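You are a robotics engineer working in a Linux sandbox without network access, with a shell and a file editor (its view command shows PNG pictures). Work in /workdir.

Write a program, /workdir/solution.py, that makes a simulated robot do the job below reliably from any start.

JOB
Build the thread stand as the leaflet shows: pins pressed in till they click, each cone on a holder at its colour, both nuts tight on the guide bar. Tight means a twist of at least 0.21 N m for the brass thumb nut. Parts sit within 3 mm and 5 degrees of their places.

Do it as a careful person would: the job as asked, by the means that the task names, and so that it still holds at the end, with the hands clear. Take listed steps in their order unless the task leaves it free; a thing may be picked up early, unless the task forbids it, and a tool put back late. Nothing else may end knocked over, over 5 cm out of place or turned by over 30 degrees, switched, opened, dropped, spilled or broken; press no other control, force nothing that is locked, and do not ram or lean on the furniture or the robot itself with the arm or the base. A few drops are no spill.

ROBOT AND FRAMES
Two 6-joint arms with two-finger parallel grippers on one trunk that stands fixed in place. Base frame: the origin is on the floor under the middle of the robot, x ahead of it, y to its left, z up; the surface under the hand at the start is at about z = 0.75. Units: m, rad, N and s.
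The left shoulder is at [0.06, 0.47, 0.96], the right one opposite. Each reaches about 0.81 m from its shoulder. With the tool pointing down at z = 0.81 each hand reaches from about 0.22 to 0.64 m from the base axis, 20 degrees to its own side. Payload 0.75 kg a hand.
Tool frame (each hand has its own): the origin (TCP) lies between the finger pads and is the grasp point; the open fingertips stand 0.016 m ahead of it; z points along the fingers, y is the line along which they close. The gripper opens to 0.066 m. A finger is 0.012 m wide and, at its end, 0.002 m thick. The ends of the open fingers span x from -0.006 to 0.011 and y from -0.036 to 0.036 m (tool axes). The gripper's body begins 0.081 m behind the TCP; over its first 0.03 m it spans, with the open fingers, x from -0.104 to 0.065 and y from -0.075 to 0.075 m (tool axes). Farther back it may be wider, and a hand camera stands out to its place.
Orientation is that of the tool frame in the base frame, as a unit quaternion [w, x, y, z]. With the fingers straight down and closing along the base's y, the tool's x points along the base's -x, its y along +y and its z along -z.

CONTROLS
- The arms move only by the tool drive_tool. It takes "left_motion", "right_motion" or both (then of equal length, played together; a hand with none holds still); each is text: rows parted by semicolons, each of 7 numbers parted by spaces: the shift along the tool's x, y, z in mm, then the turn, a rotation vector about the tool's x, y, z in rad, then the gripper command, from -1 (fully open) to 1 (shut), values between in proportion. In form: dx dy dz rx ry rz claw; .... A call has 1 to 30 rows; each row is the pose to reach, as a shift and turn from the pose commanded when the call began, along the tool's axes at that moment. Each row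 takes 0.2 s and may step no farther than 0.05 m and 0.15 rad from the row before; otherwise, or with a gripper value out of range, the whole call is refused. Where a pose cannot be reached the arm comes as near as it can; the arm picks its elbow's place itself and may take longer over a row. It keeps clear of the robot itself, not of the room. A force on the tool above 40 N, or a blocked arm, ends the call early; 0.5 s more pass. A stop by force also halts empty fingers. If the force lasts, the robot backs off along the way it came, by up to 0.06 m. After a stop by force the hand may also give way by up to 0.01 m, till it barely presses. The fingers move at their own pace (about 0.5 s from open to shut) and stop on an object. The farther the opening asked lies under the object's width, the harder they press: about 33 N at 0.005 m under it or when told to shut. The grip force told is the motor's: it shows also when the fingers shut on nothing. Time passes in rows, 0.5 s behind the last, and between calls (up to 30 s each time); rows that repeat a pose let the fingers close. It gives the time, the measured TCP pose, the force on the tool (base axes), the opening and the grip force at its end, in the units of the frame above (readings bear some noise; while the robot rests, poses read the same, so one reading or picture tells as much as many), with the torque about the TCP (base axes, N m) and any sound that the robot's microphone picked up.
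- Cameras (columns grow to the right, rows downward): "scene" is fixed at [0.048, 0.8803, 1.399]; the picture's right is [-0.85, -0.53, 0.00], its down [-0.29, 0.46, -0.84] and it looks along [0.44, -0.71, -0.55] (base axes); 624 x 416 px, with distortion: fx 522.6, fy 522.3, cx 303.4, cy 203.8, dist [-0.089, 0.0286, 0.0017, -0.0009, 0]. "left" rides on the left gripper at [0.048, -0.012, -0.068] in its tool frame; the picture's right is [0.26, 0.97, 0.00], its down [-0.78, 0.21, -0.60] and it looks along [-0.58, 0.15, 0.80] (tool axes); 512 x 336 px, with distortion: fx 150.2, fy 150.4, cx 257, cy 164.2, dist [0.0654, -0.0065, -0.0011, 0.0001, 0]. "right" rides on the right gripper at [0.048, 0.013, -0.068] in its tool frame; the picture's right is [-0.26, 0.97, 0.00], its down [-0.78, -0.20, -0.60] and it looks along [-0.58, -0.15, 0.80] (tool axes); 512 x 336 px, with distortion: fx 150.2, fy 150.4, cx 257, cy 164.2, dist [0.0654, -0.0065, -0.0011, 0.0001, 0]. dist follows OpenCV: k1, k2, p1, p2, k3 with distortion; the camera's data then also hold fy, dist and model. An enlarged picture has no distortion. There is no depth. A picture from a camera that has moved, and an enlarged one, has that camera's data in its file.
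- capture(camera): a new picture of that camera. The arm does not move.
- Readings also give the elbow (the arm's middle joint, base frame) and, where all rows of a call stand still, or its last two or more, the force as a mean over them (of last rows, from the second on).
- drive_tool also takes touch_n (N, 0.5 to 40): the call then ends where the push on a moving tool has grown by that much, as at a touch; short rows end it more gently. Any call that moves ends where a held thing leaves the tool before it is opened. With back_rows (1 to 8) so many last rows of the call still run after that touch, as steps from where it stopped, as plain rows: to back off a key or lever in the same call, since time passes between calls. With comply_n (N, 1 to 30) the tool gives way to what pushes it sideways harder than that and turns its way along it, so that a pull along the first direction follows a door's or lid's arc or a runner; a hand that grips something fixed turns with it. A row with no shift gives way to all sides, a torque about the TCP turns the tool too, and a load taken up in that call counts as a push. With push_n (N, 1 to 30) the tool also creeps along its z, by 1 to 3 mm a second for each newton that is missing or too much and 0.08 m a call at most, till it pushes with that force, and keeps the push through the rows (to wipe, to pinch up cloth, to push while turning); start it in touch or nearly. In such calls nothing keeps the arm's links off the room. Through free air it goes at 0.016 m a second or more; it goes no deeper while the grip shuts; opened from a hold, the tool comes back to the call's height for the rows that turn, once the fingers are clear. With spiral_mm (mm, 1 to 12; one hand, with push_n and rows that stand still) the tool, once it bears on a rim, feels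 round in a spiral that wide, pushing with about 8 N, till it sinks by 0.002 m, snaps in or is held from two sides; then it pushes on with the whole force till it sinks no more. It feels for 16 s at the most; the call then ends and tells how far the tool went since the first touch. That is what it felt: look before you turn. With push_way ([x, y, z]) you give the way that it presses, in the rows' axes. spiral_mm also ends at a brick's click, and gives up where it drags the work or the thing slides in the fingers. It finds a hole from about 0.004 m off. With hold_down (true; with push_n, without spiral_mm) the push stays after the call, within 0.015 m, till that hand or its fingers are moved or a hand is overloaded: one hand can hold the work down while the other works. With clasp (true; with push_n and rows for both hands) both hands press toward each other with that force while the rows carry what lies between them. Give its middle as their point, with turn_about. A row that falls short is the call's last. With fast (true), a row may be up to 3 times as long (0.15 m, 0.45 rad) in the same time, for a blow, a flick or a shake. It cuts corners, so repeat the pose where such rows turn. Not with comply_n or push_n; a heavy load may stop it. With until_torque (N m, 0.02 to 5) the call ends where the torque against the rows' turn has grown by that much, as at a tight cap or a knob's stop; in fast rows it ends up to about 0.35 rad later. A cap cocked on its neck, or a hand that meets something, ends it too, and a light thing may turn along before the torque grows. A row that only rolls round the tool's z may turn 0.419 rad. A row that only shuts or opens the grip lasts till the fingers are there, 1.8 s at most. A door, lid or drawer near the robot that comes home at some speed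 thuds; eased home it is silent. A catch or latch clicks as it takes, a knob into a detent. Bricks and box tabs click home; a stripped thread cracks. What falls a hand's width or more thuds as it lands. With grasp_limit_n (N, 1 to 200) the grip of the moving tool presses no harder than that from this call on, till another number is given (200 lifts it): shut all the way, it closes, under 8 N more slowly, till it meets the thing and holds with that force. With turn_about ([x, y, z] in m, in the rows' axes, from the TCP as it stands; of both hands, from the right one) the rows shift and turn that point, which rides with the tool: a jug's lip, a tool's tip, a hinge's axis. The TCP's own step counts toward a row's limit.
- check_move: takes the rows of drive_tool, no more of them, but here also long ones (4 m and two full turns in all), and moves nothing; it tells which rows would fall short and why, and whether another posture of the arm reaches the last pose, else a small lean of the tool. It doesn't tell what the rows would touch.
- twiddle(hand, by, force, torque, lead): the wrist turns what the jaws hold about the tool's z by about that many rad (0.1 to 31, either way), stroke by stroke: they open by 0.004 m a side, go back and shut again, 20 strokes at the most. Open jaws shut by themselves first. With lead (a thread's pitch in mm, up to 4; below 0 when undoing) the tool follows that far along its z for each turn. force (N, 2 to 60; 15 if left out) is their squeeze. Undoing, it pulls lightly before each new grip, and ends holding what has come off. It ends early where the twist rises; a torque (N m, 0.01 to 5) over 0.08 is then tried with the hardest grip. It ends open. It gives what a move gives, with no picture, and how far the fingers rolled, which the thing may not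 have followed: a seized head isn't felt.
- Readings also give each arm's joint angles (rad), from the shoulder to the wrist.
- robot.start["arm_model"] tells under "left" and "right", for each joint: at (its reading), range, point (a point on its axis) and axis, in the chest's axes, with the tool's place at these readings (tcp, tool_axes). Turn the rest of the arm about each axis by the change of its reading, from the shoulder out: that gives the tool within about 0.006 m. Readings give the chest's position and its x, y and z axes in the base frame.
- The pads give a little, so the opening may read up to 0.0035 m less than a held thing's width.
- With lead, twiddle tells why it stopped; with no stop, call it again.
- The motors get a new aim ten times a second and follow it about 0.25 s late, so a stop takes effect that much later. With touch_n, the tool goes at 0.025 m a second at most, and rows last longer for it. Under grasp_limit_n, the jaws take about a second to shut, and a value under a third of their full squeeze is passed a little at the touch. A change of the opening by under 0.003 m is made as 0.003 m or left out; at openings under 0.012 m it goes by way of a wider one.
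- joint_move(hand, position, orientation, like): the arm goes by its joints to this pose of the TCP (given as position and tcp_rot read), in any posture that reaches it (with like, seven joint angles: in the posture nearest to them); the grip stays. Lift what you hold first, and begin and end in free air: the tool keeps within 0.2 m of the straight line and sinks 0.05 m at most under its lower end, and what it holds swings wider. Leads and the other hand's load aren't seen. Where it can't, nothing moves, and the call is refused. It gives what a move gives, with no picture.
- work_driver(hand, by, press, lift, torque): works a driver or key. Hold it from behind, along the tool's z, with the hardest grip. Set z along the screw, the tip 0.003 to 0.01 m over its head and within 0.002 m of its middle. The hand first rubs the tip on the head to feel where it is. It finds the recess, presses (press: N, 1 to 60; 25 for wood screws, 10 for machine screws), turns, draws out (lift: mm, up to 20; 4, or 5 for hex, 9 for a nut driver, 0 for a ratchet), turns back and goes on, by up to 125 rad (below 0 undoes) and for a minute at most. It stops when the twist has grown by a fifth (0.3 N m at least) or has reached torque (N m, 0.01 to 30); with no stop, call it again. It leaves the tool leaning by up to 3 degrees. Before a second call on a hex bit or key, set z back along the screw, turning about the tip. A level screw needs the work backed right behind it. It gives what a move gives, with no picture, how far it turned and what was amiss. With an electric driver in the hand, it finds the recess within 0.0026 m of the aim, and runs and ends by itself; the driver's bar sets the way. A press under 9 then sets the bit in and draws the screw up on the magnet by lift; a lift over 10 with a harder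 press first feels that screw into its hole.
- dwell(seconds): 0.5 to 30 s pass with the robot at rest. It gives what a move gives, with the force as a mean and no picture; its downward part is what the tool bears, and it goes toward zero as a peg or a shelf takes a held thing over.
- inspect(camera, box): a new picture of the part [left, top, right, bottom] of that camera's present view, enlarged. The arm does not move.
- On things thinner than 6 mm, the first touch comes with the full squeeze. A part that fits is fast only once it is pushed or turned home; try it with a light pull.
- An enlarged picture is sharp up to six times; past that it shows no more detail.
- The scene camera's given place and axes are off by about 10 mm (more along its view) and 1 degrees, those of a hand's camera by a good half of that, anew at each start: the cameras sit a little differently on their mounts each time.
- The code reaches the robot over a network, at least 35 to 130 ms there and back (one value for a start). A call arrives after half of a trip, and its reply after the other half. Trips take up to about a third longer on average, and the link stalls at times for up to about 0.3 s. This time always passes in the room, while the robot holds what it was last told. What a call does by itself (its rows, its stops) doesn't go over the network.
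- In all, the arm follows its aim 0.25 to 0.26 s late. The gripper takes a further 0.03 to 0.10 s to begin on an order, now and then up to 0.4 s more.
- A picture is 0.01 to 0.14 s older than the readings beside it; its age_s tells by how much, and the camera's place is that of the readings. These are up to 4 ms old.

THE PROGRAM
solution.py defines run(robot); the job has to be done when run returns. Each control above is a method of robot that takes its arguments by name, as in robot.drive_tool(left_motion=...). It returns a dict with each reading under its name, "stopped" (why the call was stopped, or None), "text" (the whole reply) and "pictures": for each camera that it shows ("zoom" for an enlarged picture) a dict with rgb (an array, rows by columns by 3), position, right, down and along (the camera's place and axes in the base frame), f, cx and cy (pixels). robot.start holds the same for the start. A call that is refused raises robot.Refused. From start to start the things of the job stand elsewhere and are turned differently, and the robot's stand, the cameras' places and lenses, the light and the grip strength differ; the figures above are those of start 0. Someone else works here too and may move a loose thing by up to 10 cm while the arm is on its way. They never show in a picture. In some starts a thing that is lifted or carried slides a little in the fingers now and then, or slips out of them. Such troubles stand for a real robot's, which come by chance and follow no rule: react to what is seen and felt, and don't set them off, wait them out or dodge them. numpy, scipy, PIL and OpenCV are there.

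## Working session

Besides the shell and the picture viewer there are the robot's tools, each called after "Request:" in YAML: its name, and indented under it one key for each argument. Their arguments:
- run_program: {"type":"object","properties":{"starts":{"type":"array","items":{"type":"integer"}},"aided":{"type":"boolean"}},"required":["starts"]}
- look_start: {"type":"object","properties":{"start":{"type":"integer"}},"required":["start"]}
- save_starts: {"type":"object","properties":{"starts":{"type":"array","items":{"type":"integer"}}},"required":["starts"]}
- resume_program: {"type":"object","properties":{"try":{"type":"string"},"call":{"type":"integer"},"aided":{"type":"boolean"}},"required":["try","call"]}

Start 0 reads:
time: 0.0
left_position: [0.4066, 0.3786, 1.0652]
left_tcp_rot: [-0.007, 0.001, 1.0, 0.003]
left_ft_force: [-0.7, 0.3, -0.7]
left_moment: [-0.02, 0.0, 0.01]
left_finger_gap: 0.0659
left_gripper_force: 0.0
left_joint angles: [0.258, 0.007, 0.0, 1.546, 0.0, 1.604, 0.255]
left_elbow: [0.1199, 0.4541, 1.2599]
right_position: [0.2869, -0.0217, 1.0231]
right_tcp_rot: [-0.004, -0.003, 1.0, -0.008]
right_ft_force: [0.1, -0.3, 0.0]
right_moment: [0.04, 0.04, 0.01]
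right_finger_gap: 0.0659
right_gripper_force: 0.0
right_joint angles: [1.103, 0.555, 0.0, 0.885, 0.0, 1.721, 1.096]
right_elbow: [0.154, -0.2841, 1.1841]
chest position: [0.0002, 0.0, 0.9599]
chest axes: [[1.0, -0.0002, 0.0], [0.0002, 1.0, 0.0], [0.0, 0.0, 1.0]]
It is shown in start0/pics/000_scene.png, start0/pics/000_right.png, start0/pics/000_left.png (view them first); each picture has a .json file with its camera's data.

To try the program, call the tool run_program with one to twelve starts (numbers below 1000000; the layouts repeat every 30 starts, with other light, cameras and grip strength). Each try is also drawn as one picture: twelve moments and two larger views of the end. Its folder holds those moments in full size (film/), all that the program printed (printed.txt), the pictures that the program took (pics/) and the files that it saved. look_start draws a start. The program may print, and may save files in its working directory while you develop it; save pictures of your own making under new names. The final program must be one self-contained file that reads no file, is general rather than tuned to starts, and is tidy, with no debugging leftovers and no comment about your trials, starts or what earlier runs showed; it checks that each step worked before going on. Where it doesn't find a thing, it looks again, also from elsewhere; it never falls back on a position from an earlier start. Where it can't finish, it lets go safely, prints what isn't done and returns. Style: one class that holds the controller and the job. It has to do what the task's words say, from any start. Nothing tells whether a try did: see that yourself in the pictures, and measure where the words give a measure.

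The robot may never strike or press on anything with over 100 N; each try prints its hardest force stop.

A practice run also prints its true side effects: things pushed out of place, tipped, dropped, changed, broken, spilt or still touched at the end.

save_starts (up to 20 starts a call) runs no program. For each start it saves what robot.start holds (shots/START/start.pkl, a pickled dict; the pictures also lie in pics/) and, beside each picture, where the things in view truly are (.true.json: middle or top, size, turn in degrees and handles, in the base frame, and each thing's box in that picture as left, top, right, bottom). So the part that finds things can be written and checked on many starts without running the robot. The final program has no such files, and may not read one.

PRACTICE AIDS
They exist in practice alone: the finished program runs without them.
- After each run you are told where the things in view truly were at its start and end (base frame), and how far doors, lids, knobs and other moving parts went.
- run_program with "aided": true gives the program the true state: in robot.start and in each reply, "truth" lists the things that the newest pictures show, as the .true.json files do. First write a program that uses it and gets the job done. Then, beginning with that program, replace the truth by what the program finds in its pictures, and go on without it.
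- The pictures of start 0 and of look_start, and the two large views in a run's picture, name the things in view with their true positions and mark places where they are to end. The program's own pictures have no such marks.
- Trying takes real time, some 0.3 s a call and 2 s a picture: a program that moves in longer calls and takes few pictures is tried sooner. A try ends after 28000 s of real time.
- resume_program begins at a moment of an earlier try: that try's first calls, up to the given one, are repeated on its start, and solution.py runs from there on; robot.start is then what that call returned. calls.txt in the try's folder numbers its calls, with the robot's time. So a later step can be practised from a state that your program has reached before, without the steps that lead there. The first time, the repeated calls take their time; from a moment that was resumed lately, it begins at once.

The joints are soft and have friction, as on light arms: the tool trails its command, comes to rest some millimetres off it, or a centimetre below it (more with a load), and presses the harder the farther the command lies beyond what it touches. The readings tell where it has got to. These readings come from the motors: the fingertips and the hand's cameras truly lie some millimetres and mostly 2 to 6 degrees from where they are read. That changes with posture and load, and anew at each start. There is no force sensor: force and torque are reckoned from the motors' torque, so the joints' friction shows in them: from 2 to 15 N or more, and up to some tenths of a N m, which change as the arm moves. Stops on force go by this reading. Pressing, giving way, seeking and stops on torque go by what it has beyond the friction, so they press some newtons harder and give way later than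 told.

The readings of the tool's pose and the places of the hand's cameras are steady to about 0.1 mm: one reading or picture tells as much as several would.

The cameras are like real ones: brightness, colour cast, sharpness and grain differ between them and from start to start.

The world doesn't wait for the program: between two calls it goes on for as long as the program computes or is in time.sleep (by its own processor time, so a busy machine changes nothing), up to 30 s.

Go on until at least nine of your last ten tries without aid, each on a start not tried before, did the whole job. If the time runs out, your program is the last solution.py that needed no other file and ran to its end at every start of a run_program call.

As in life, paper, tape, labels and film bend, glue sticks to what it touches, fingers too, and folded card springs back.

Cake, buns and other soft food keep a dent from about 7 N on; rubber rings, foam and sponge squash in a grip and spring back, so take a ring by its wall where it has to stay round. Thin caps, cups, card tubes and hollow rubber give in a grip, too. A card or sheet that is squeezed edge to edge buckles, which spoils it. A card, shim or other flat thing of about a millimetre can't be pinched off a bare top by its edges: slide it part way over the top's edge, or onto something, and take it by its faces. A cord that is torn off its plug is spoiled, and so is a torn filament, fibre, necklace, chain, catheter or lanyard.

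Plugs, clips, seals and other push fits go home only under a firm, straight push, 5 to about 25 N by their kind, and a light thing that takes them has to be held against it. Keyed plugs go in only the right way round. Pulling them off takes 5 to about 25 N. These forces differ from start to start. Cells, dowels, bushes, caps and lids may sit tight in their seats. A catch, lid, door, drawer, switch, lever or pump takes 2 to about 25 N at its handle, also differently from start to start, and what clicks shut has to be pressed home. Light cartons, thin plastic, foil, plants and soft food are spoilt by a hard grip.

```bash
cd /workdir; ls -laR . | head -50; nproc; free -g; python3 -c "import cv2, scipy, numpy; print(cv2.__version__, scipy.__version__, numpy.__version__)"
```

```text
.:
total 16
drwxr-xr-x  4 agent agent 4096 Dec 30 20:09 .
drwxr-xr-x 22 root  root  4096 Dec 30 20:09 ..
drwxr-xr-x  2 agent agent 4096 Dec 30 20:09 pics
drwxr-xr-x  3 agent agent 4096 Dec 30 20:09 start0

./pics:
total 8
drwxr-xr-x 2 agent agent 4096 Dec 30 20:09 .
drwxr-xr-x 4 agent agent 4096 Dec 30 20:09 ..

./start0:
total 12
drwxr-xr-x 3 agent agent 4096 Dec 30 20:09 .
drwxr-xr-x 4 agent agent 4096 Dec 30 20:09 ..
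drwxr-xr-x 2 agent agent 4096 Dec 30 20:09 pics

./start0/pics:
total 984
drwxr-xr-x 2 agent agent   4096 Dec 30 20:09 .
drwxr-xr-x 3 agent agent   4096 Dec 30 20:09 ..
-rw-r--r-- 1 agent agent    276 Jan  1  1970 000_left.json
-rw-r--r-- 1 agent agent 260856 Jan  1  1970 000_left.png
-rw-r--r-- 1 agent agent    278 Jan  1  1970 000_right.json
-rw-r--r-- 1 agent agent 251493 Jan  1  1970 000_right.png
-rw-r--r-- 1 agent agent    274 Jan  1  1970 000_scene.json
-rw-r--r-- 1 agent agent 469573 Jan  1  1970 000_scene.png
2
               total        used        free      shared  buff/cache   available
Mem:               3           0           3           0           0           3
Swap:              0           0           0
4.12.0 1.16.1 2.3.5
```

View /workdir/start0/pics/000_scene.png

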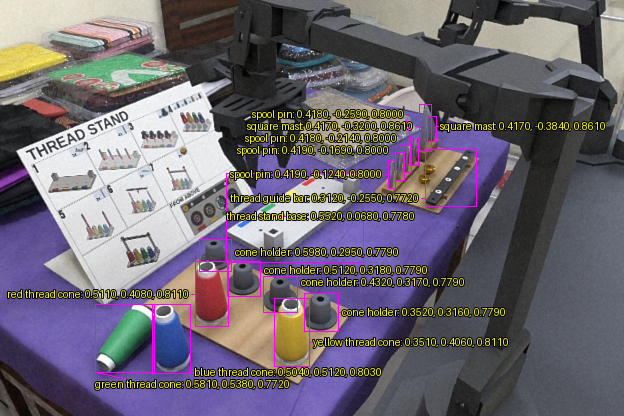

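View /workdir/start0/pics/000_right.png

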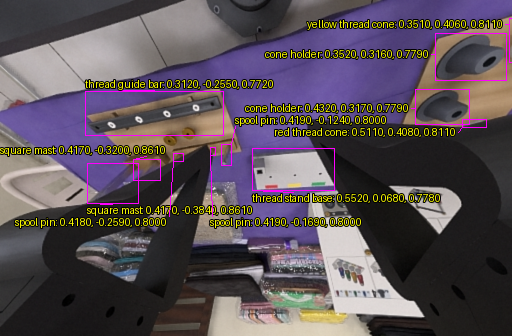

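View /workdir/start0/pics/000_left.png

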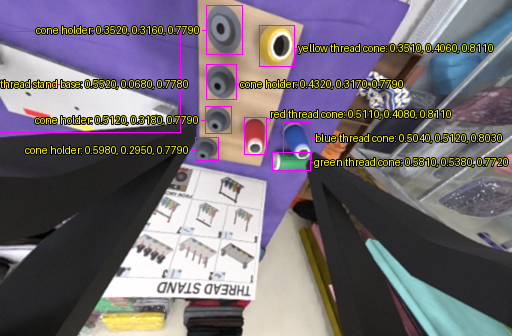

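Request:
save_starts:
  starts: [0,1,2,3,4,5,6,7,8,9,10,11,12,13,14,15,16,17,18,19]

```text
shots/0: start.pkl, pics/000_scene.true.json, pics/000_right.true.json, pics/000_left.true.json
shots/1: start.pkl, pics/000_scene.true.json, pics/000_right.true.json, pics/000_left.true.json
shots/2: start.pkl, pics/000_scene.true.json, pics/000_right.true.json, pics/000_left.true.json
shots/3: start.pkl, pics/000_scene.true.json, pics/000_right.true.json, pics/000_left.true.json
shots/4: start.pkl, pics/000_scene.true.json, pics/000_right.true.json, pics/000_left.true.json
shots/5: start.pkl, pics/000_scene.true.json, pics/000_right.true.json, pics/000_left.true.json
shots/6: start.pkl, pics/000_scene.true.json, pics/000_right.true.json, pics/000_left.true.json
shots/7: start.pkl, pics/000_scene.true.json, pics/000_right.true.json, pics/000_left.true.json
shots/8: start.pkl, pics/000_scene.true.json, pics/000_right.true.json, pics/000_left.true.json
shots/9: start.pkl, pics/000_scene.true.json, pics/000_right.true.json, pics/000_left.true.json
shots/10: start.pkl, pics/000_scene.true.json, pics/000_right.true.json, pics/000_left.true.json
shots/11: start.pkl, pics/000_scene.true.json, pics/000_right.true.json, pics/000_left.true.json
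shots/12: start.pkl, pics/000_scene.true.json, pics/000_right.true.json, pics/000_left.true.json
shots/13: start.pkl, pics/000_scene.true.json, pics/000_right.true.json, pics/000_left.true.json
shots/14: start.pkl, pics/000_scene.true.json, pics/000_right.true.json, pics/000_left.true.json
shots/15: start.pkl, pics/000_scene.true.json, pics/000_right.true.json, pics/000_left.true.json
shots/16: start.pkl, pics/000_scene.true.json, pics/000_right.true.json, pics/000_left.true.json
shots/17: start.pkl, pics/000_scene.true.json, pics/000_right.true.json, pics/000_left.true.json
shots/18: start.pkl, pics/000_scene.true.json, pics/000_right.true.json, pics/000_left.true.json
shots/19: start.pkl, pics/000_scene.true.json, pics/000_right.true.json, pics/000_left.true.json
```

```bash
cd /workdir; cat start0/pics/*.json; ls -R . | head -40
```

```text
{"position": [0.3605, 0.3662, 1.1335], "right": [-0.2537, 0.9673, 0.0083], "down": [0.7836, 0.2004, 0.588], "along": [0.5671, 0.1557, -0.8088], "f": 150.2, "cx": 257.0, "cy": 164.2, "fy": 150.4, "dist": [0.0654, -0.0065, -0.0011, 0.0001, 0], "model": "radial", "age_s": 0.047}{"position": [0.2403, -0.0082, 1.0905], "right": [0.2501, 0.9681, -0.0167], "down": [0.781, -0.1915, 0.5944], "along": [0.5722, -0.1617, -0.804], "f": 150.2, "cx": 257.0, "cy": 164.2, "fy": 150.4, "dist": [0.0654, -0.0065, -0.0011, 0.0001, 0], "model": "radial", "age_s": 0.015}{"position": [0.048, 0.8803, 1.399], "right": [-0.8488, -0.5287, 0.0], "down": [-0.2886, 0.4634, -0.8378], "along": [0.443, -0.7112, -0.5459], "f": 522.6, "cx": 303.4, "cy": 203.8, "fy": 522.3, "dist": [-0.089, 0.0286, 0.0017, -0.0009, 0], "model": "radial", "age_s": 0.021}.:
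pics
shots
start0

./pics:

./shots:
0
1
10
11
12
13
14
15
16
17
18
19
2
3
4
5
6
7
8
9

./shots/0:
pics
start.pkl

./shots/0/pics:
000_left.json
000_left.png
000_left.true.json
000_right.json
000_right.png
000_right.true.json
```

Request:
save_starts:
  starts: [20,21,22,23,24,25,26,27,28,29]

```text
shots/20: start.pkl, pics/000_scene.true.json, pics/000_right.true.json, pics/000_left.true.json
shots/21: start.pkl, pics/000_scene.true.json, pics/000_right.true.json, pics/000_left.true.json
shots/22: start.pkl, pics/000_scene.true.json, pics/000_right.true.json, pics/000_left.true.json
shots/23: start.pkl, pics/000_scene.true.json, pics/000_right.true.json, pics/000_left.true.json
shots/24: start.pkl, pics/000_scene.true.json, pics/000_right.true.json, pics/000_left.true.json
shots/25: start.pkl, pics/000_scene.true.json, pics/000_right.true.json, pics/000_left.true.json
shots/26: start.pkl, pics/000_scene.true.json, pics/000_right.true.json, pics/000_left.true.json
shots/27: start.pkl, pics/000_scene.true.json, pics/000_right.true.json, pics/000_left.true.json
shots/28: start.pkl, pics/000_scene.true.json, pics/000_right.true.json, pics/000_left.true.json
shots/29: start.pkl, pics/000_scene.true.json, pics/000_right.true.json, pics/000_left.true.json
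```

```bash
cd /workdir; cat shots/0/pics/000_scene.true.json; echo; cat shots/0/pics/000_right.true.json; echo; python3 -c "
import pickle
d=pickle.load(open('shots/0/start.pkl','rb'))
for k,v in d.items():
    if k=='pictures':
        for c,p in v.items():
            print(c,{a:(b if a!='rgb' else b.shape) for a,b in p.items()})
    else: print(k,v)
"
```

```text
{"time_s": 0.0, "things": [{"name": "thread stand base", "centre": [0.552, 0.068, 0.778], "size": [0.31, 0.134, 0.056], "yaw": 83.0, "tilt": 0, "foot_top_z": [0.75, 0.806], "box": [226, 173, 363, 262]}, {"name": "cone holder", "centre": [0.352, 0.316, 0.779], "size": [0.06, 0.06, 0.043], "yaw": -89.0, "tilt": 0, "foot_top_z": [0.758, 0.801], "box": [304, 293, 338, 331]}, {"name": "red thread cone", "centre": [0.511, 0.408, 0.811], "size": [0.055, 0.055, 0.106], "yaw": -89.0, "tilt": 0, "foot_top_z": [0.758, 0.864], "box": [195, 261, 228, 326]}, {"name": "cone holder", "centre": [0.432, 0.317, 0.779], "size": [0.06, 0.06, 0.043], "yaw": -89.0, "tilt": 0, "foot_top_z": [0.758, 0.801], "box": [263, 276, 297, 312]}, {"name": "yellow thread cone", "centre": [0.351, 0.406, 0.811], "size": [0.055, 0.055, 0.106], "yaw": -89.0, "tilt": 0, "foot_top_z": [0.758, 0.864], "box": [274, 298, 309, 366]}, {"name": "cone holder", "centre": [0.512, 0.318, 0.779], "size": [0.06, 0.06, 0.043], "yaw": -89.0, "tilt": 0, "foot_top_z": [0.758, 0.801], "box": [227, 261, 260, 296]}, {"name": "green thread cone", "centre": [0.581, 0.538, 0.772], "size": [0.055, 0.055, 0.106], "yaw": 10.0, "tilt": 96, "foot_top_z": [0.73, 0.813], "box": [95, 304, 154, 372]}, {"name": "cone holder", "centre": [0.598, 0.295, 0.779], "size": [0.06, 0.06, 0.043], "yaw": 15.0, "tilt": 0, "foot_top_z": [0.758, 0.801], "box": [199, 239, 231, 271]}, {"name":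 "blue thread cone", "centre": [0.504, 0.512, 0.803], "size": [0.055, 0.055, 0.106], "yaw": -177.0, "tilt": 0, "foot_top_z": [0.75, 0.856], "box": [152, 304, 190, 373]}, {"name": "square mast", "centre": [0.417, -0.32, 0.861], "size": [0.014, 0.014, 0.206], "yaw": -91.0, "tilt": 0, "foot_top_z": [0.758, 0.964], "box": [419, 104, 431, 151]}, {"name": "square mast", "centre": [0.417, -0.384, 0.861], "size": [0.014, 0.014, 0.206], "yaw": -91.0, "tilt": 0, "foot_top_z": [0.758, 0.964], "box": [427, 116, 436, 141]}, {"name": "thread guide bar", "centre": [0.312, -0.255, 0.772], "size": [0.3, 0.024, 0.008], "yaw": -91.0, "tilt": 0, "foot_top_z": [0.768, 0.776], "box": [425, 149, 476, 206]}, {"name": "spool pin", "centre": [0.419, -0.124, 0.8], "size": [0.012, 0.012, 0.08], "yaw": -91.0, "tilt": 0, "foot_top_z": [0.76, 0.84], "box": [388, 160, 395, 188]}, {"name": "spool pin", "centre": [0.419, -0.169, 0.8], "size": [0.012, 0.012, 0.08], "yaw": -91.0, "tilt": 0, "foot_top_z": [0.76, 0.84], "box": [395, 152, 404, 180]}, {"name": "spool pin", "centre": [0.418, -0.214, 0.8], "size": [0.012, 0.012, 0.08], "yaw": -91.0, "tilt": 0, "foot_top_z": [0.76, 0.84], "box": [403, 145, 411, 172]}, {"name": "spool pin", "centre": [0.418, -0.259, 0.8], "size": [0.012, 0.012, 0.08], "yaw": -91.0, "tilt": 0, "foot_top_z": [0.76, 0.84], "box": [410, 138, 418, 165]}]}
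{"time_s": 0.0, "things": [{"name": "thread stand base", "centre": [0.552, 0.068, 0.778], "size": [0.31, 0.134, 0.056], "yaw": 83.0, "tilt": 0, "foot_top_z": [0.75, 0.806], "box": [252, 148, 334, 190]}, {"name": "cone holder", "centre": [0.352, 0.316, 0.779], "size": [0.06, 0.06, 0.043], "yaw": -89.0, "tilt": 0, "foot_top_z": [0.758, 0.801], "box": [435, 33, 506, 80]}, {"name": "red thread cone", "centre": [0.511, 0.408, 0.811], "size": [0.055, 0.055, 0.106], "yaw": -89.0, "tilt": 0, "foot_top_z": [0.758, 0.864], "box": [462, 119, 486, 127]}, {"name": "cone holder", "centre": [0.432, 0.317, 0.779], "size": [0.06, 0.06, 0.043], "yaw": -89.0, "tilt": 0, "foot_top_z": [0.758, 0.801], "box": [415, 89, 469, 124]}, {"name": "yellow thread cone", "centre": [0.351, 0.406, 0.811], "size": [0.055, 0.055, 0.106], "yaw": -89.0, "tilt": 0, "foot_top_z": [0.758, 0.864], "box": [509, 18, 543, 62]}, {"name": "cone holder", "centre": [0.512, 0.318, 0.779], "size": [0.06, 0.06, 0.043], "yaw": -89.0, "tilt": 0, "foot_top_z": [0.758, 0.801]}, {"name": "green thread cone", "centre": [0.581, 0.538, 0.772], "size": [0.055, 0.055, 0.106], "yaw": 10.0, "tilt": 96, "foot_top_z": [0.73, 0.813]}, {"name": "cone holder", "centre": [0.598, 0.295, 0.779], "size": [0.06, 0.06, 0.043], "yaw": 15.0, "tilt": 0, "foot_top_z": [0.758, 0.801]}, {"name": "blue thread cone", "centre": [0.504, 0.512, 0.803], "size": [0.055, 0.055, 0.106], "yaw": -177.0, "tilt": 0, "foot_top_z": [0.75, 0.856]}, {"name": "square mast", "centre": [0.417, -0.32, 0.861], "size": [0.014, 0.014, 0.206], "yaw": -91.0, "tilt": 0, "foot_top_z": [0.758, 0.964], "box": [133, 159, 160, 180]}, {"name": "square mast", "centre": [0.417, -0.384, 0.861], "size": [0.014, 0.014, 0.206], "yaw": -91.0, "tilt": 0, "foot_top_z": [0.758, 0.964], "box":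 [87, 163, 138, 203]}, {"name": "thread guide bar", "centre": [0.312, -0.255, 0.772], "size": [0.3, 0.024, 0.008], "yaw": -91.0, "tilt": 0, "foot_top_z": [0.768, 0.776], "box": [85, 91, 223, 135]}, {"name": "spool pin", "centre": [0.419, -0.124, 0.8], "size": [0.012, 0.012, 0.08], "yaw": -91.0, "tilt": 0, "foot_top_z": [0.76, 0.84], "box": [221, 144, 231, 165]}, {"name": "spool pin", "centre": [0.419, -0.169, 0.8], "size": [0.012, 0.012, 0.08], "yaw": -91.0, "tilt": 0, "foot_top_z": [0.76, 0.84], "box": [210, 147, 215, 155]}, {"name": "spool pin", "centre": [0.418, -0.214, 0.8], "size": [0.012, 0.012, 0.08], "yaw": -91.0, "tilt": 0, "foot_top_z": [0.76, 0.84]}, {"name": "spool pin", "centre": [0.418, -0.259, 0.8], "size": [0.012, 0.012, 0.08], "yaw": -91.0, "tilt": 0, "foot_top_z": [0.76, 0.84], "box": [173, 153, 183, 161]}]}
stopped None
text time: 0.0
left_position: [0.4066, 0.3786, 1.0652]
left_tcp_rot: [-0.007, 0.001, 1.0, 0.003]
left_ft_force: [-0.7, 0.3, -0.7]
left_moment: [-0.02, 0.0, 0.01]
left_finger_gap: 0.0659
left_gripper_force: 0.0
left_joint angles: [0.258, 0.007, 0.0, 1.546, 0.0, 1.604, 0.255]
left_elbow: [0.1199, 0.4541, 1.2599]
right_position: [0.2869, -0.0217, 1.0231]
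right_tcp_rot: [-0.004, -0.003, 1.0, -0.008]
right_ft_force: [0.1, -0.3, 0.0]
right_moment: [0.04, 0.04, 0.01]
right_finger_gap: 0.0659
right_gripper_force: 0.0
right_joint angles: [1.103, 0.555, 0.0, 0.885, 0.0, 1.721, 1.096]
right_elbow: [0.154, -0.2841, 1.1841]
chest position: [0.0002, 0.0, 0.9599]
chest axes: [[1.0, -0.0002, 0.0], [0.0002, 1.0, 0.0], [0.0, 0.0, 1.0]]
time 0.0
left_position [0.4066, 0.3786, 1.0652]
left_tcp_rot [-0.007, 0.001, 1.0, 0.003]
left_ft_force [-0.7, 0.3, -0.7]
left_moment [-0.02, 0.0, 0.01]
left_finger_gap 0.0659
left_gripper_force 0.0
left_joint angles [0.258, 0.007, 0.0, 1.546, 0.0, 1.604, 0.255]
left_elbow [0.1199, 0.4541, 1.2599]
right_position [0.2869, -0.0217, 1.0231]
right_tcp_rot [-0.004, -0.003, 1.0, -0.008]
right_ft_force [0.1, -0.3, 0.0]
right_moment [0.04, 0.04, 0.01]
right_finger_gap 0.0659
right_gripper_force 0.0
right_joint angles [1.103, 0.555, 0.0, 0.885, 0.0, 1.721, 1.096]
right_elbow [0.154, -0.2841, 1.1841]
chest position [0.0002, 0.0, 0.9599]
chest axes [[1.0, -0.0002, 0.0], [0.0002, 1.0, 0.0], [0.0, 0.0, 1.0]]
scene {'position': array([0.048 , 0.8803, 1.399 ]), 'right': array([-0.8488, -0.5287,  0.    ]), 'down': array([-0.2886,  0.4634, -0.8378]), 'along': array([ 0.443 , -0.7112, -0.5459]), 'f': 522.6, 'cx': 303.4, 'cy': 203.8, 'fy': 522.3, 'dist': array([-0.089 ,  0.0286,  0.0017, -0.0009,  0.    ]), 'model': 'radial', 'age_s': 0.021, 'rgb': (416, 624, 3)}
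right {'position': array([ 0.2403, -0.0082,  1.0905]), 'right': array([ 0.2501,  0.9681, -0.0167]), 'down': array([ 0.781 , -0.1915,  0.5944]), 'along': array([ 0.5722, -0.1617, -0.804 ]), 'f': 150.2, 'cx': 257.0, 'cy': 164.2, 'fy': 150.4, 'dist': array([ 0.0654, -0.0065, -0.0011,  0.0001,  0.    ]), 'model': 'radial', 'age_s': 0.015, 'rgb': (336, 512, 3)}
left {'position': array([0.3605, 0.3662, 1.1335]), 'right': array([-0.2537,  0.9673,  0.0083]), 'down': array([0.7836, 0.2004, 0.588 ]), 'along': array([ 0.5671,  0.1557, -0.8088]), 'f': 150.2, 'cx': 257.0, 'cy': 164.2, 'fy': 150.4, 'dist': array([ 0.0654, -0.0065, -0.0011,  0.0001,  0.    ]), 'model': 'radial', 'age_s': 0.047, 'rgb': (336, 512, 3)}
arm_model {'left': {'at': [0.25831, 0.00628, 0.0, 1.54689, -0.0007, 1.60361, 0.25517], 'range': [[-3.05433, 3.05433], [-1.81514, 1.22173], [0.0, 0.0], [0.03491, 3.10669], [-3.05433, 3.05433], [-1.8326, 2.19911], [-3.05433, 3.05433]], 'point': [[0.06, 0.47, -0.048], [0.06, 0.47, 0.0], [0.06, 0.47, 0.0], [0.1194, 0.4543, 0.2996], [0.3127, 0.4032, 0.3031], [0.4094, 0.3777, 0.3049], [0.4079, 0.3782, 0.2001]], 'axis': [[0.0, 0.0, -1.0], [0.2554, 0.9668, 0.0], [0.0, 0.0, 0.0], [0.2554, 0.9668, 0.0], [-0.9667, 0.2554, -0.0175], [0.2554, 0.9668, 0.0007], [0.0147, -0.0046, 0.9999]], 'slides': [False, False, False, False, False, False, False], 'tcp': [0.4066, 0.3786, 0.1052], 'tool_axes': [[-0.9999, 0.0022, 0.0139], [0.0023, 1.0, 0.0046], [-0.0139, 0.0046, -0.9999]]}, 'right': {'at': [1.10235, 0.55519, 0.0, 0.88436, 0.0007, 1.72055, 1.09572], 'range': [[-3.05433, 3.05433], [-1.81514, 1.22173], [0.0, 0.0], [0.03491, 3.10669], [-3.05433, 3.05433], [-1.8326, 2.19911], [-3.05433, 3.05433]], 'point': [[0.06, -0.47, -0.0481], [0.06, -0.47, 0.0], [0.06, -0.47, 0.0], [0.1542, -0.2838, 0.2236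], [0.2438, -0.1069, 0.2498], [0.2885, -0.0184, 0.2629], [0.2876, -0.0201, 0.1581]], 'axis': [[0.0, 0.0, 1.0], [-0.8922, 0.4515, 0.0], [0.0, 0.0, 0.0], [-0.8922, 0.4515, 0.0], [0.4477, 0.8846, 0.131], [-0.8923, 0.4515, 0.0007], [-0.0089, -0.0161, -0.9998]], 'slides': [False, False, False, False, False, False, False], 'tcp': [0.2868, -0.0216, 0.0631], 'tool_axes': [[-1.0, -0.0058, 0.0082], [-0.0059, 0.9999, -0.016], [-0.0081, -0.0161, -0.9998]]}}
```

View /workdir/shots/0/pics/000_scene.png

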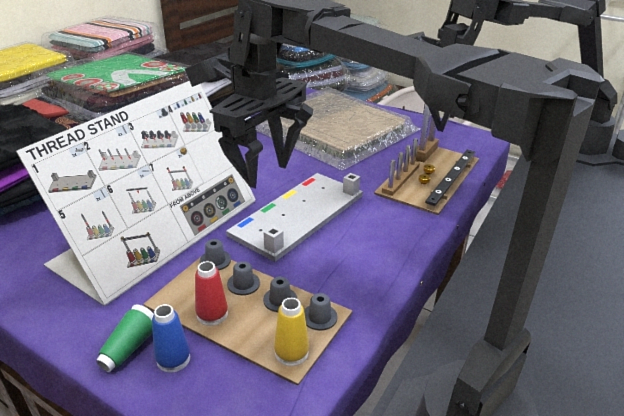

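```bash
cd /workdir; mkdir -p v; python3 -c "
import cv2,numpy as np
for k in range(5):
    ims=[cv2.putText(cv2.imread(f'shots/{i}/pics/000_scene.png'),str(i),(5,25),0,0.9,(0,0,255),2) for i in range(k*6,k*6+6)]
    cv2.imwrite(f'v/m{k}.png',np.vstack([np.hstack(ims[:3]),np.hstack(ims[3:])]))
"
python3 -c "
import json
for i in range(30):
    T={}
    d=json.load(open(f'shots/{i}/pics/000_scene.true.json'))['things']
    print('---',i)
    for t in d:
        print('  ',t['name'],t['centre'],t['size'],t['yaw'],t['tilt'],t['foot_top_z'], {k:v for k,v in t.items() if k not in ('name','centre','size','yaw','tilt','foot_top_z','box')})
" > truth.txt; head -150 truth.txt
```

```text
--- 0
   thread stand base [0.552, 0.068, 0.778] [0.31, 0.134, 0.056] 83.0 0 [0.75, 0.806] {}
   cone holder [0.352, 0.316, 0.779] [0.06, 0.06, 0.043] -89.0 0 [0.758, 0.801] {}
   red thread cone [0.511, 0.408, 0.811] [0.055, 0.055, 0.106] -89.0 0 [0.758, 0.864] {}
   cone holder [0.432, 0.317, 0.779] [0.06, 0.06, 0.043] -89.0 0 [0.758, 0.801] {}
   yellow thread cone [0.351, 0.406, 0.811] [0.055, 0.055, 0.106] -89.0 0 [0.758, 0.864] {}
   cone holder [0.512, 0.318, 0.779] [0.06, 0.06, 0.043] -89.0 0 [0.758, 0.801] {}
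   green thread cone [0.581, 0.538, 0.772] [0.055, 0.055, 0.106] 10.0 96 [0.73, 0.813] {}
   cone holder [0.598, 0.295, 0.779] [0.06, 0.06, 0.043] 15.0 0 [0.758, 0.801] {}
   blue thread cone [0.504, 0.512, 0.803] [0.055, 0.055, 0.106] -177.0 0 [0.75, 0.856] {}
   square mast [0.417, -0.32, 0.861] [0.014, 0.014, 0.206] -91.0 0 [0.758, 0.964] {}
   square mast [0.417, -0.384, 0.861] [0.014, 0.014, 0.206] -91.0 0 [0.758, 0.964] {}
   thread guide bar [0.312, -0.255, 0.772] [0.3, 0.024, 0.008] -91.0 0 [0.768, 0.776] {}
   spool pin [0.419, -0.124, 0.8] [0.012, 0.012, 0.08] -91.0 0 [0.76, 0.84] {}
   spool pin [0.419, -0.169, 0.8] [0.012, 0.012, 0.08] -91.0 0 [0.76, 0.84] {}
   spool pin [0.418, -0.214, 0.8] [0.012, 0.012, 0.08] -91.0 0 [0.76, 0.84] {}
   spool pin [0.418, -0.259, 0.8] [0.012, 0.012, 0.08] -91.0 0 [0.76, 0.84] {}
--- 1
   thread stand base [0.505, -0.046, 0.778] [0.31, 0.134, 0.056] 94.0 0 [0.75, 0.806] {}
   cone holder [0.29, 0.225, 0.779] [0.06, 0.06, 0.043] -90.0 0 [0.758, 0.801] {}
   red thread cone [0.421, 0.332, 0.811] [0.055, 0.055, 0.106] -147.0 0 [0.758, 0.864] {}
   cone holder [0.37, 0.225, 0.779] [0.06, 0.06, 0.043] -90.0 0 [0.758, 0.801] {}
   yellow thread cone [0.29, 0.315, 0.811] [0.055, 0.055, 0.106] -90.0 0 [0.758, 0.864] {}
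   cone holder [0.45, 0.225, 0.779] [0.06, 0.06, 0.043] -90.0 0 [0.758, 0.801] {}
   green thread cone [0.544, 0.341, 0.811] [0.055, 0.055, 0.106] 155.0 0 [0.758, 0.864] {}
   cone holder [0.567, 0.228, 0.779] [0.06, 0.06, 0.043] -113.0 0 [0.758, 0.801] {}
   blue thread cone [0.386, 0.425, 0.803] [0.055, 0.055, 0.106] 6.0 0 [0.75, 0.856] {}
   square mast [0.351, -0.43, 0.861] [0.014, 0.014, 0.206] -92.0 0 [0.758, 0.964] {}
   square mast [0.349, -0.494, 0.861] [0.014, 0.014, 0.206] -92.0 0 [0.758, 0.964] {}
   thread guide bar [0.248, -0.362, 0.772] [0.3, 0.024, 0.008] -92.0 0 [0.768, 0.776] {}
   spool pin [0.358, -0.235, 0.8] [0.012, 0.012, 0.08] -92.0 0 [0.76, 0.84] {}
   spool pin [0.357, -0.28, 0.8] [0.012, 0.012, 0.08] -92.0 0 [0.76, 0.84] {}
   spool pin [0.355, -0.325, 0.8] [0.012, 0.012, 0.08] -92.0 0 [0.76, 0.84] {}
   spool pin [0.353, -0.37, 0.8] [0.012, 0.012, 0.08] -92.0 0 [0.76, 0.84] {}
--- 2
   thread stand base [0.521, -0.021, 0.778] [0.31, 0.134, 0.056] -91.0 0 [0.75, 0.806] {}
   cone holder [0.34, 0.225, 0.779] [0.06, 0.06, 0.043] -90.0 0 [0.758, 0.801] {}
   red thread cone [0.466, 0.386, 0.807] [0.055, 0.055, 0.106] -81.0 11 [0.749, 0.865] {}
   cone holder [0.42, 0.225, 0.779] [0.06, 0.06, 0.043] -90.0 0 [0.758, 0.801] {}
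   yellow thread cone [0.34, 0.315, 0.811] [0.055, 0.055, 0.106] -90.0 0 [0.758, 0.864] {}
   cone holder [0.5, 0.225, 0.779] [0.06, 0.06, 0.043] -90.0 0 [0.758, 0.801] {}
   green thread cone [0.639, 0.274, 0.808] [0.055, 0.055, 0.106] 175.0 14 [0.749, 0.866] {}
   cone holder [0.581, 0.182, 0.779] [0.06, 0.06, 0.043] -172.0 0 [0.758, 0.801] {}
   blue thread cone [0.35, 0.434, 0.803] [0.055, 0.055, 0.106] 18.0 0 [0.75, 0.856] {}
   square mast [0.431, -0.425, 0.861] [0.014, 0.014, 0.206] -89.0 0 [0.758, 0.964] {}
   square mast [0.432, -0.489, 0.861] [0.014, 0.014, 0.206] -89.0 0 [0.758, 0.964] {}
   thread guide bar [0.324, -0.362, 0.772] [0.3, 0.024, 0.008] -89.0 0 [0.768, 0.776] {}
   spool pin [0.429, -0.229, 0.8] [0.012, 0.012, 0.08] -89.0 0 [0.76, 0.84] {}
   spool pin [0.429, -0.274, 0.8] [0.012, 0.012, 0.08] -89.0 0 [0.76, 0.84] {}
   spool pin [0.43, -0.319, 0.8] [0.012, 0.012, 0.08] -89.0 0 [0.76, 0.84] {}
   spool pin [0.43, -0.364, 0.8] [0.012, 0.012, 0.08] -89.0 0 [0.76, 0.84] {}
--- 3
   thread stand base [0.485, -0.057, 0.778] [0.31, 0.134, 0.056] -107.0 0 [0.75, 0.806] {}
   cone holder [0.34, 0.175, 0.779] [0.06, 0.06, 0.043] -90.0 0 [0.758, 0.801] {}
   red thread cone [0.5, 0.265, 0.811] [0.055, 0.055, 0.106] -90.0 0 [0.758, 0.864] {}
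   cone holder [0.42, 0.175, 0.779] [0.06, 0.06, 0.043] -90.0 0 [0.758, 0.801] {}
   yellow thread cone [0.34, 0.265, 0.811] [0.055, 0.055, 0.106] -90.0 0 [0.758, 0.864] {}
   cone holder [0.5, 0.175, 0.779] [0.06, 0.06, 0.043] -90.0 0 [0.758, 0.801] {}
   green thread cone [0.673, 0.26, 0.802] [0.055, 0.055, 0.106] -47.0 53 [0.741, 0.863] {}
   cone holder [0.58, 0.175, 0.779] [0.06, 0.06, 0.043] -90.0 0 [0.758, 0.801] {}
   blue thread cone [0.442, 0.386, 0.803] [0.055, 0.055, 0.106] -34.0 0 [0.75, 0.856] {}
   square mast [0.436, -0.48, 0.861] [0.014, 0.014, 0.206] -90.0 0 [0.758, 0.964] {}
   square mast [0.436, -0.544, 0.861] [0.014, 0.014, 0.206] -90.0 0 [0.758, 0.964] {}
   thread guide bar [0.329, -0.416, 0.772] [0.3, 0.024, 0.008] -90.0 0 [0.768, 0.776] {}
   spool pin [0.435, -0.284, 0.8] [0.012, 0.012, 0.08] -90.0 0 [0.76, 0.84] {}
   spool pin [0.435, -0.329, 0.8] [0.012, 0.012, 0.08] -90.0 0 [0.76, 0.84] {}
   spool pin [0.435, -0.374, 0.8] [0.012, 0.012, 0.08] -90.0 0 [0.76, 0.84] {}
   spool pin [0.435, -0.419, 0.8] [0.012, 0.012, 0.08] -90.0 0 [0.76, 0.84] {}
--- 4
   thread stand base [0.419, -0.009, 0.778] [0.31, 0.134, 0.056] -98.0 0 [0.75, 0.806] {}
   cone holder [0.24, 0.225, 0.779] [0.06, 0.06, 0.043] -90.0 0 [0.758, 0.801] {}
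   red thread cone [0.4, 0.315, 0.811] [0.055, 0.055, 0.106] -90.0 0 [0.758, 0.864] {}
   cone holder [0.32, 0.225, 0.779] [0.06, 0.06, 0.043] -90.0 0 [0.758, 0.801] {}
   yellow thread cone [0.24, 0.315, 0.811] [0.055, 0.055, 0.106] -90.0 0 [0.758, 0.864] {}
   cone holder [0.4, 0.225, 0.779] [0.06, 0.06, 0.043] -90.0 0 [0.758, 0.801] {}
   green thread cone [0.511, 0.319, 0.811] [0.055, 0.055, 0.106] -21.0 0 [0.758, 0.864] {}
   cone holder [0.48, 0.225, 0.779] [0.06, 0.06, 0.043] -90.0 0 [0.758, 0.801] {}
   blue thread cone [0.321, 0.335, 0.811] [0.055, 0.055, 0.106] -139.0 0 [0.758, 0.864] {}
   square mast [0.35, -0.434, 0.861] [0.014, 0.014, 0.206] -83.0 0 [0.758, 0.964] {}
   square mast [0.359, -0.497, 0.861] [0.014, 0.014, 0.206] -83.0 0 [0.758, 0.964] {}
   thread guide bar [0.237, -0.384, 0.772] [0.3, 0.024, 0.008] -83.0 0 [0.768, 0.776] {}
   spool pin [0.325, -0.239, 0.8] [0.012, 0.012, 0.08] -83.0 0 [0.76, 0.84] {}
   spool pin [0.331, -0.284, 0.8] [0.012, 0.012, 0.08] -83.0 0 [0.76, 0.84] {}
   spool pin [0.337, -0.328, 0.8] [0.012, 0.012, 0.08] -83.0 0 [0.76, 0.84] {}
   spool pin [0.342, -0.373, 0.8] [0.012, 0.012, 0.08] -83.0 0 [0.76, 0.84] {}
--- 5
   thread stand base [0.422, -0.073, 0.778] [0.31, 0.134, 0.056] -81.0 0 [0.75, 0.806] {}
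   cone holder [0.238, 0.176, 0.779] [0.06, 0.06, 0.043] -90.0 0 [0.758, 0.801] {}
   red thread cone [0.375, 0.371, 0.803] [0.055, 0.055, 0.106] -109.0 0 [0.75, 0.856] {}
   cone holder [0.318, 0.175, 0.779] [0.06, 0.06, 0.043] -90.0 0 [0.758, 0.801] {}
   yellow thread cone [0.239, 0.266, 0.811] [0.055, 0.055, 0.106] -90.0 0 [0.758, 0.864] {}
   cone holder [0.398, 0.175, 0.779] [0.06, 0.06, 0.043] -90.0 0 [0.758, 0.801] {}
   green thread cone [0.467, 0.335, 0.807] [0.055, 0.055, 0.106] -105.0 11 [0.749, 0.866] {}
   cone holder [0.502, 0.18, 0.779] [0.06, 0.06, 0.043] -94.0 0 [0.758, 0.801] {}
   blue thread cone [0.235, 0.372, 0.803] [0.055, 0.055, 0.106] -132.0 0 [0.75, 0.856] {}
   square mast [0.325, -0.484, 0.861] [0.014, 0.014, 0.206] -96.0 0 [0.758, 0.964] {}
   square mast [0.319, -0.547, 0.861] [0.014, 0.014, 0.206] -96.0 0 [0.758, 0.964] {}
   thread guide bar [0.226, -0.409, 0.772] [0.3, 0.024, 0.008] -96.0 0 [0.768, 0.776] {}
   spool pin [0.346, -0.289, 0.8] [0.012, 0.012, 0.08] -96.0 0 [0.76, 0.84] {}
   spool pin [0.341, -0.334, 0.8] [0.012, 0.012, 0.08] -96.0 0 [0.76, 0.84] {}
   spool pin [0.336, -0.378, 0.8] [0.012, 0.012, 0.08] -96.0 0 [0.76, 0.84] {}
   spool pin [0.332, -0.423, 0.8] [0.012, 0.012, 0.08] -96.0 0 [0.76, 0.84] {}
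--- 6
   thread stand base [0.489, -0.006, 0.778] [0.31, 0.134, 0.056] -95.0 0 [0.75, 0.806] {}
   cone holder [0.29, 0.225, 0.779] [0.06, 0.06, 0.043] -90.0 0 [0.758, 0.801] {}
   red thread cone [0.45, 0.315, 0.811] [0.055, 0.055, 0.106] -90.0 0 [0.758, 0.864] {}
   cone holder [0.37, 0.225, 0.779] [0.06, 0.06, 0.043] -90.0 0 [0.758, 0.801] {}
   yellow thread cone [0.29, 0.315, 0.811] [0.055, 0.055, 0.106] -90.0 0 [0.758, 0.864] {}
   cone holder [0.45, 0.225, 0.779] [0.06, 0.06, 0.043] -90.0 0 [0.758, 0.801] {}
   green thread cone [0.53, 0.315, 0.811] [0.055, 0.055, 0.106] -90.0 0 [0.758, 0.864] {}
   cone holder [0.55, 0.224, 0.779] [0.06, 0.06, 0.043] -169.0 0 [0.758, 0.801] {}
   blue thread cone [0.364, 0.354, 0.811] [0.055, 0.055, 0.106] 174.0 0 [0.758, 0.864] {}
   square mast [0.393, -0.422, 0.861] [0.014, 0.014, 0.206] -96.0 0 [0.758, 0.964] {}
   square mast [0.386, -0.486, 0.861] [0.014, 0.014, 0.206] -96.0 0 [0.758, 0.964] {}
   thread guide bar [0.294, -0.348, 0.772] [0.3, 0.024, 0.008] -96.0 0 [0.768, 0.776] {}
   spool pin [0.413, -0.227, 0.8] [0.012, 0.012, 0.08] -96.0 0 [0.76, 0.84] {}
   spool pin [0.408, -0.272, 0.8] [0.012, 0.012, 0.08] -96.0 0 [0.76, 0.84] {}
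   spool pin [0.404, -0.317, 0.8] [0.012, 0.012, 0.08] -96.0 0 [0.76, 0.84] {}
   spool pin [0.399, -0.361, 0.8] [0.012, 0.012, 0.08] -96.0 0 [0.76, 0.84] {}
--- 7
   thread stand base [0.475, -0.05, 0.778] [0.31, 0.134, 0.056] -91.0 0 [0.75, 0.806] {}
   cone holder [0.24, 0.175, 0.779] [0.06, 0.06, 0.043] -90.0 0 [0.758, 0.801] {}
   red thread cone [0.409, 0.376, 0.803] [0.055, 0.055, 0.106] -52.0 0 [0.75, 0.856] {}
   cone holder [0.32, 0.175, 0.779] [0.06, 0.06, 0.043] -90.0 0 [0.758, 0.801] {}
   yellow thread cone [0.24, 0.265, 0.811] [0.055, 0.055, 0.106] -90.0 0 [0.758, 0.864] {}
   cone holder [0.4, 0.175, 0.779] [0.06, 0.06, 0.043] -90.0 0 [0.758, 0.801] {}
   green thread cone [0.499, 0.35, 0.803] [0.055, 0.055, 0.106] 65.0 0 [0.75, 0.856] {}
   cone holder [0.48, 0.175, 0.779] [0.06, 0.06, 0.043] -90.0 0 [0.758, 0.801] {}
   blue thread cone [0.334, 0.395, 0.772] [0.055, 0.055, 0.106] -14.0 96 [0.73, 0.813] {}
   square mast [0.327, -0.486, 0.861] [0.014, 0.014, 0.206] -93.0 0 [0.758, 0.964] {}
   square mast [0.324, -0.55, 0.861] [0.014, 0.014, 0.206] -93.0 0 [0.758, 0.964] {}
   thread guide bar [0.225, -0.416, 0.772] [0.3, 0.024, 0.008] -93.0 0 [0.768, 0.776] {}
   spool pin [0.338, -0.29, 0.8] [0.012, 0.012, 0.08] -93.0 0 [0.76, 0.84] {}
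   spool pin [0.335, -0.335, 0.8] [0.012, 0.012, 0.08] -93.0 0 [0.76, 0.84] {}
   spool pin [0.333, -0.38, 0.8] [0.012, 0.012, 0.08] -93.0 0 [0.76, 0.84] {}
   spool pin [0.33, -0.425, 0.8] [0.012, 0.012, 0.08] -93.0 0 [0.76, 0.84] {}
--- 8
   thread stand base [0.461, -0.054, 0.778] [0.31, 0.134, 0.056] 84.0 0 [0.75, 0.806] {}
   cone holder [0.34, 0.175, 0.779] [0.06, 0.06, 0.043] -90.0 0 [0.758, 0.801] {}
   red thread cone [0.51, 0.371, 0.803] [0.055, 0.055, 0.106] 111.0 0 [0.75, 0.856] {}
   cone holder [0.42, 0.175, 0.779] [0.06, 0.06, 0.043] -90.0 0 [0.758, 0.801] {}
   yellow thread cone [0.34, 0.265, 0.811] [0.055, 0.055, 0.106] -90.0 0 [0.758, 0.864] {}
   cone holder [0.5, 0.175, 0.779] [0.06, 0.06, 0.043] -90.0 0 [0.758, 0.801] {}
   green thread cone [0.598, 0.264, 0.811] [0.055, 0.055, 0.106] -168.0 0 [0.758, 0.864] {}
   cone holder [0.58, 0.175, 0.779] [0.06, 0.06, 0.043] -90.0 0 [0.758, 0.801] {}
   blue thread cone [0.42, 0.265, 0.811] [0.055, 0.055, 0.106] -90.0 0 [0.758, 0.864] {}
   square mast [0.429, -0.473, 0.861] [0.014, 0.014, 0.206] -82.0 0 [0.758, 0.964] {}
   square mast [0.438, -0.537, 0.861] [0.014, 0.014, 0.206] -82.0 0 [0.758, 0.964] {}
   thread guide bar [0.315, -0.425, 0.772] [0.3, 0.024, 0.008] -82.0 0 [0.768, 0.776] {}
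   spool pin [0.4, -0.279, 0.8] [0.012, 0.012, 0.08] -82.0 0 [0.76, 0.84] {}
```

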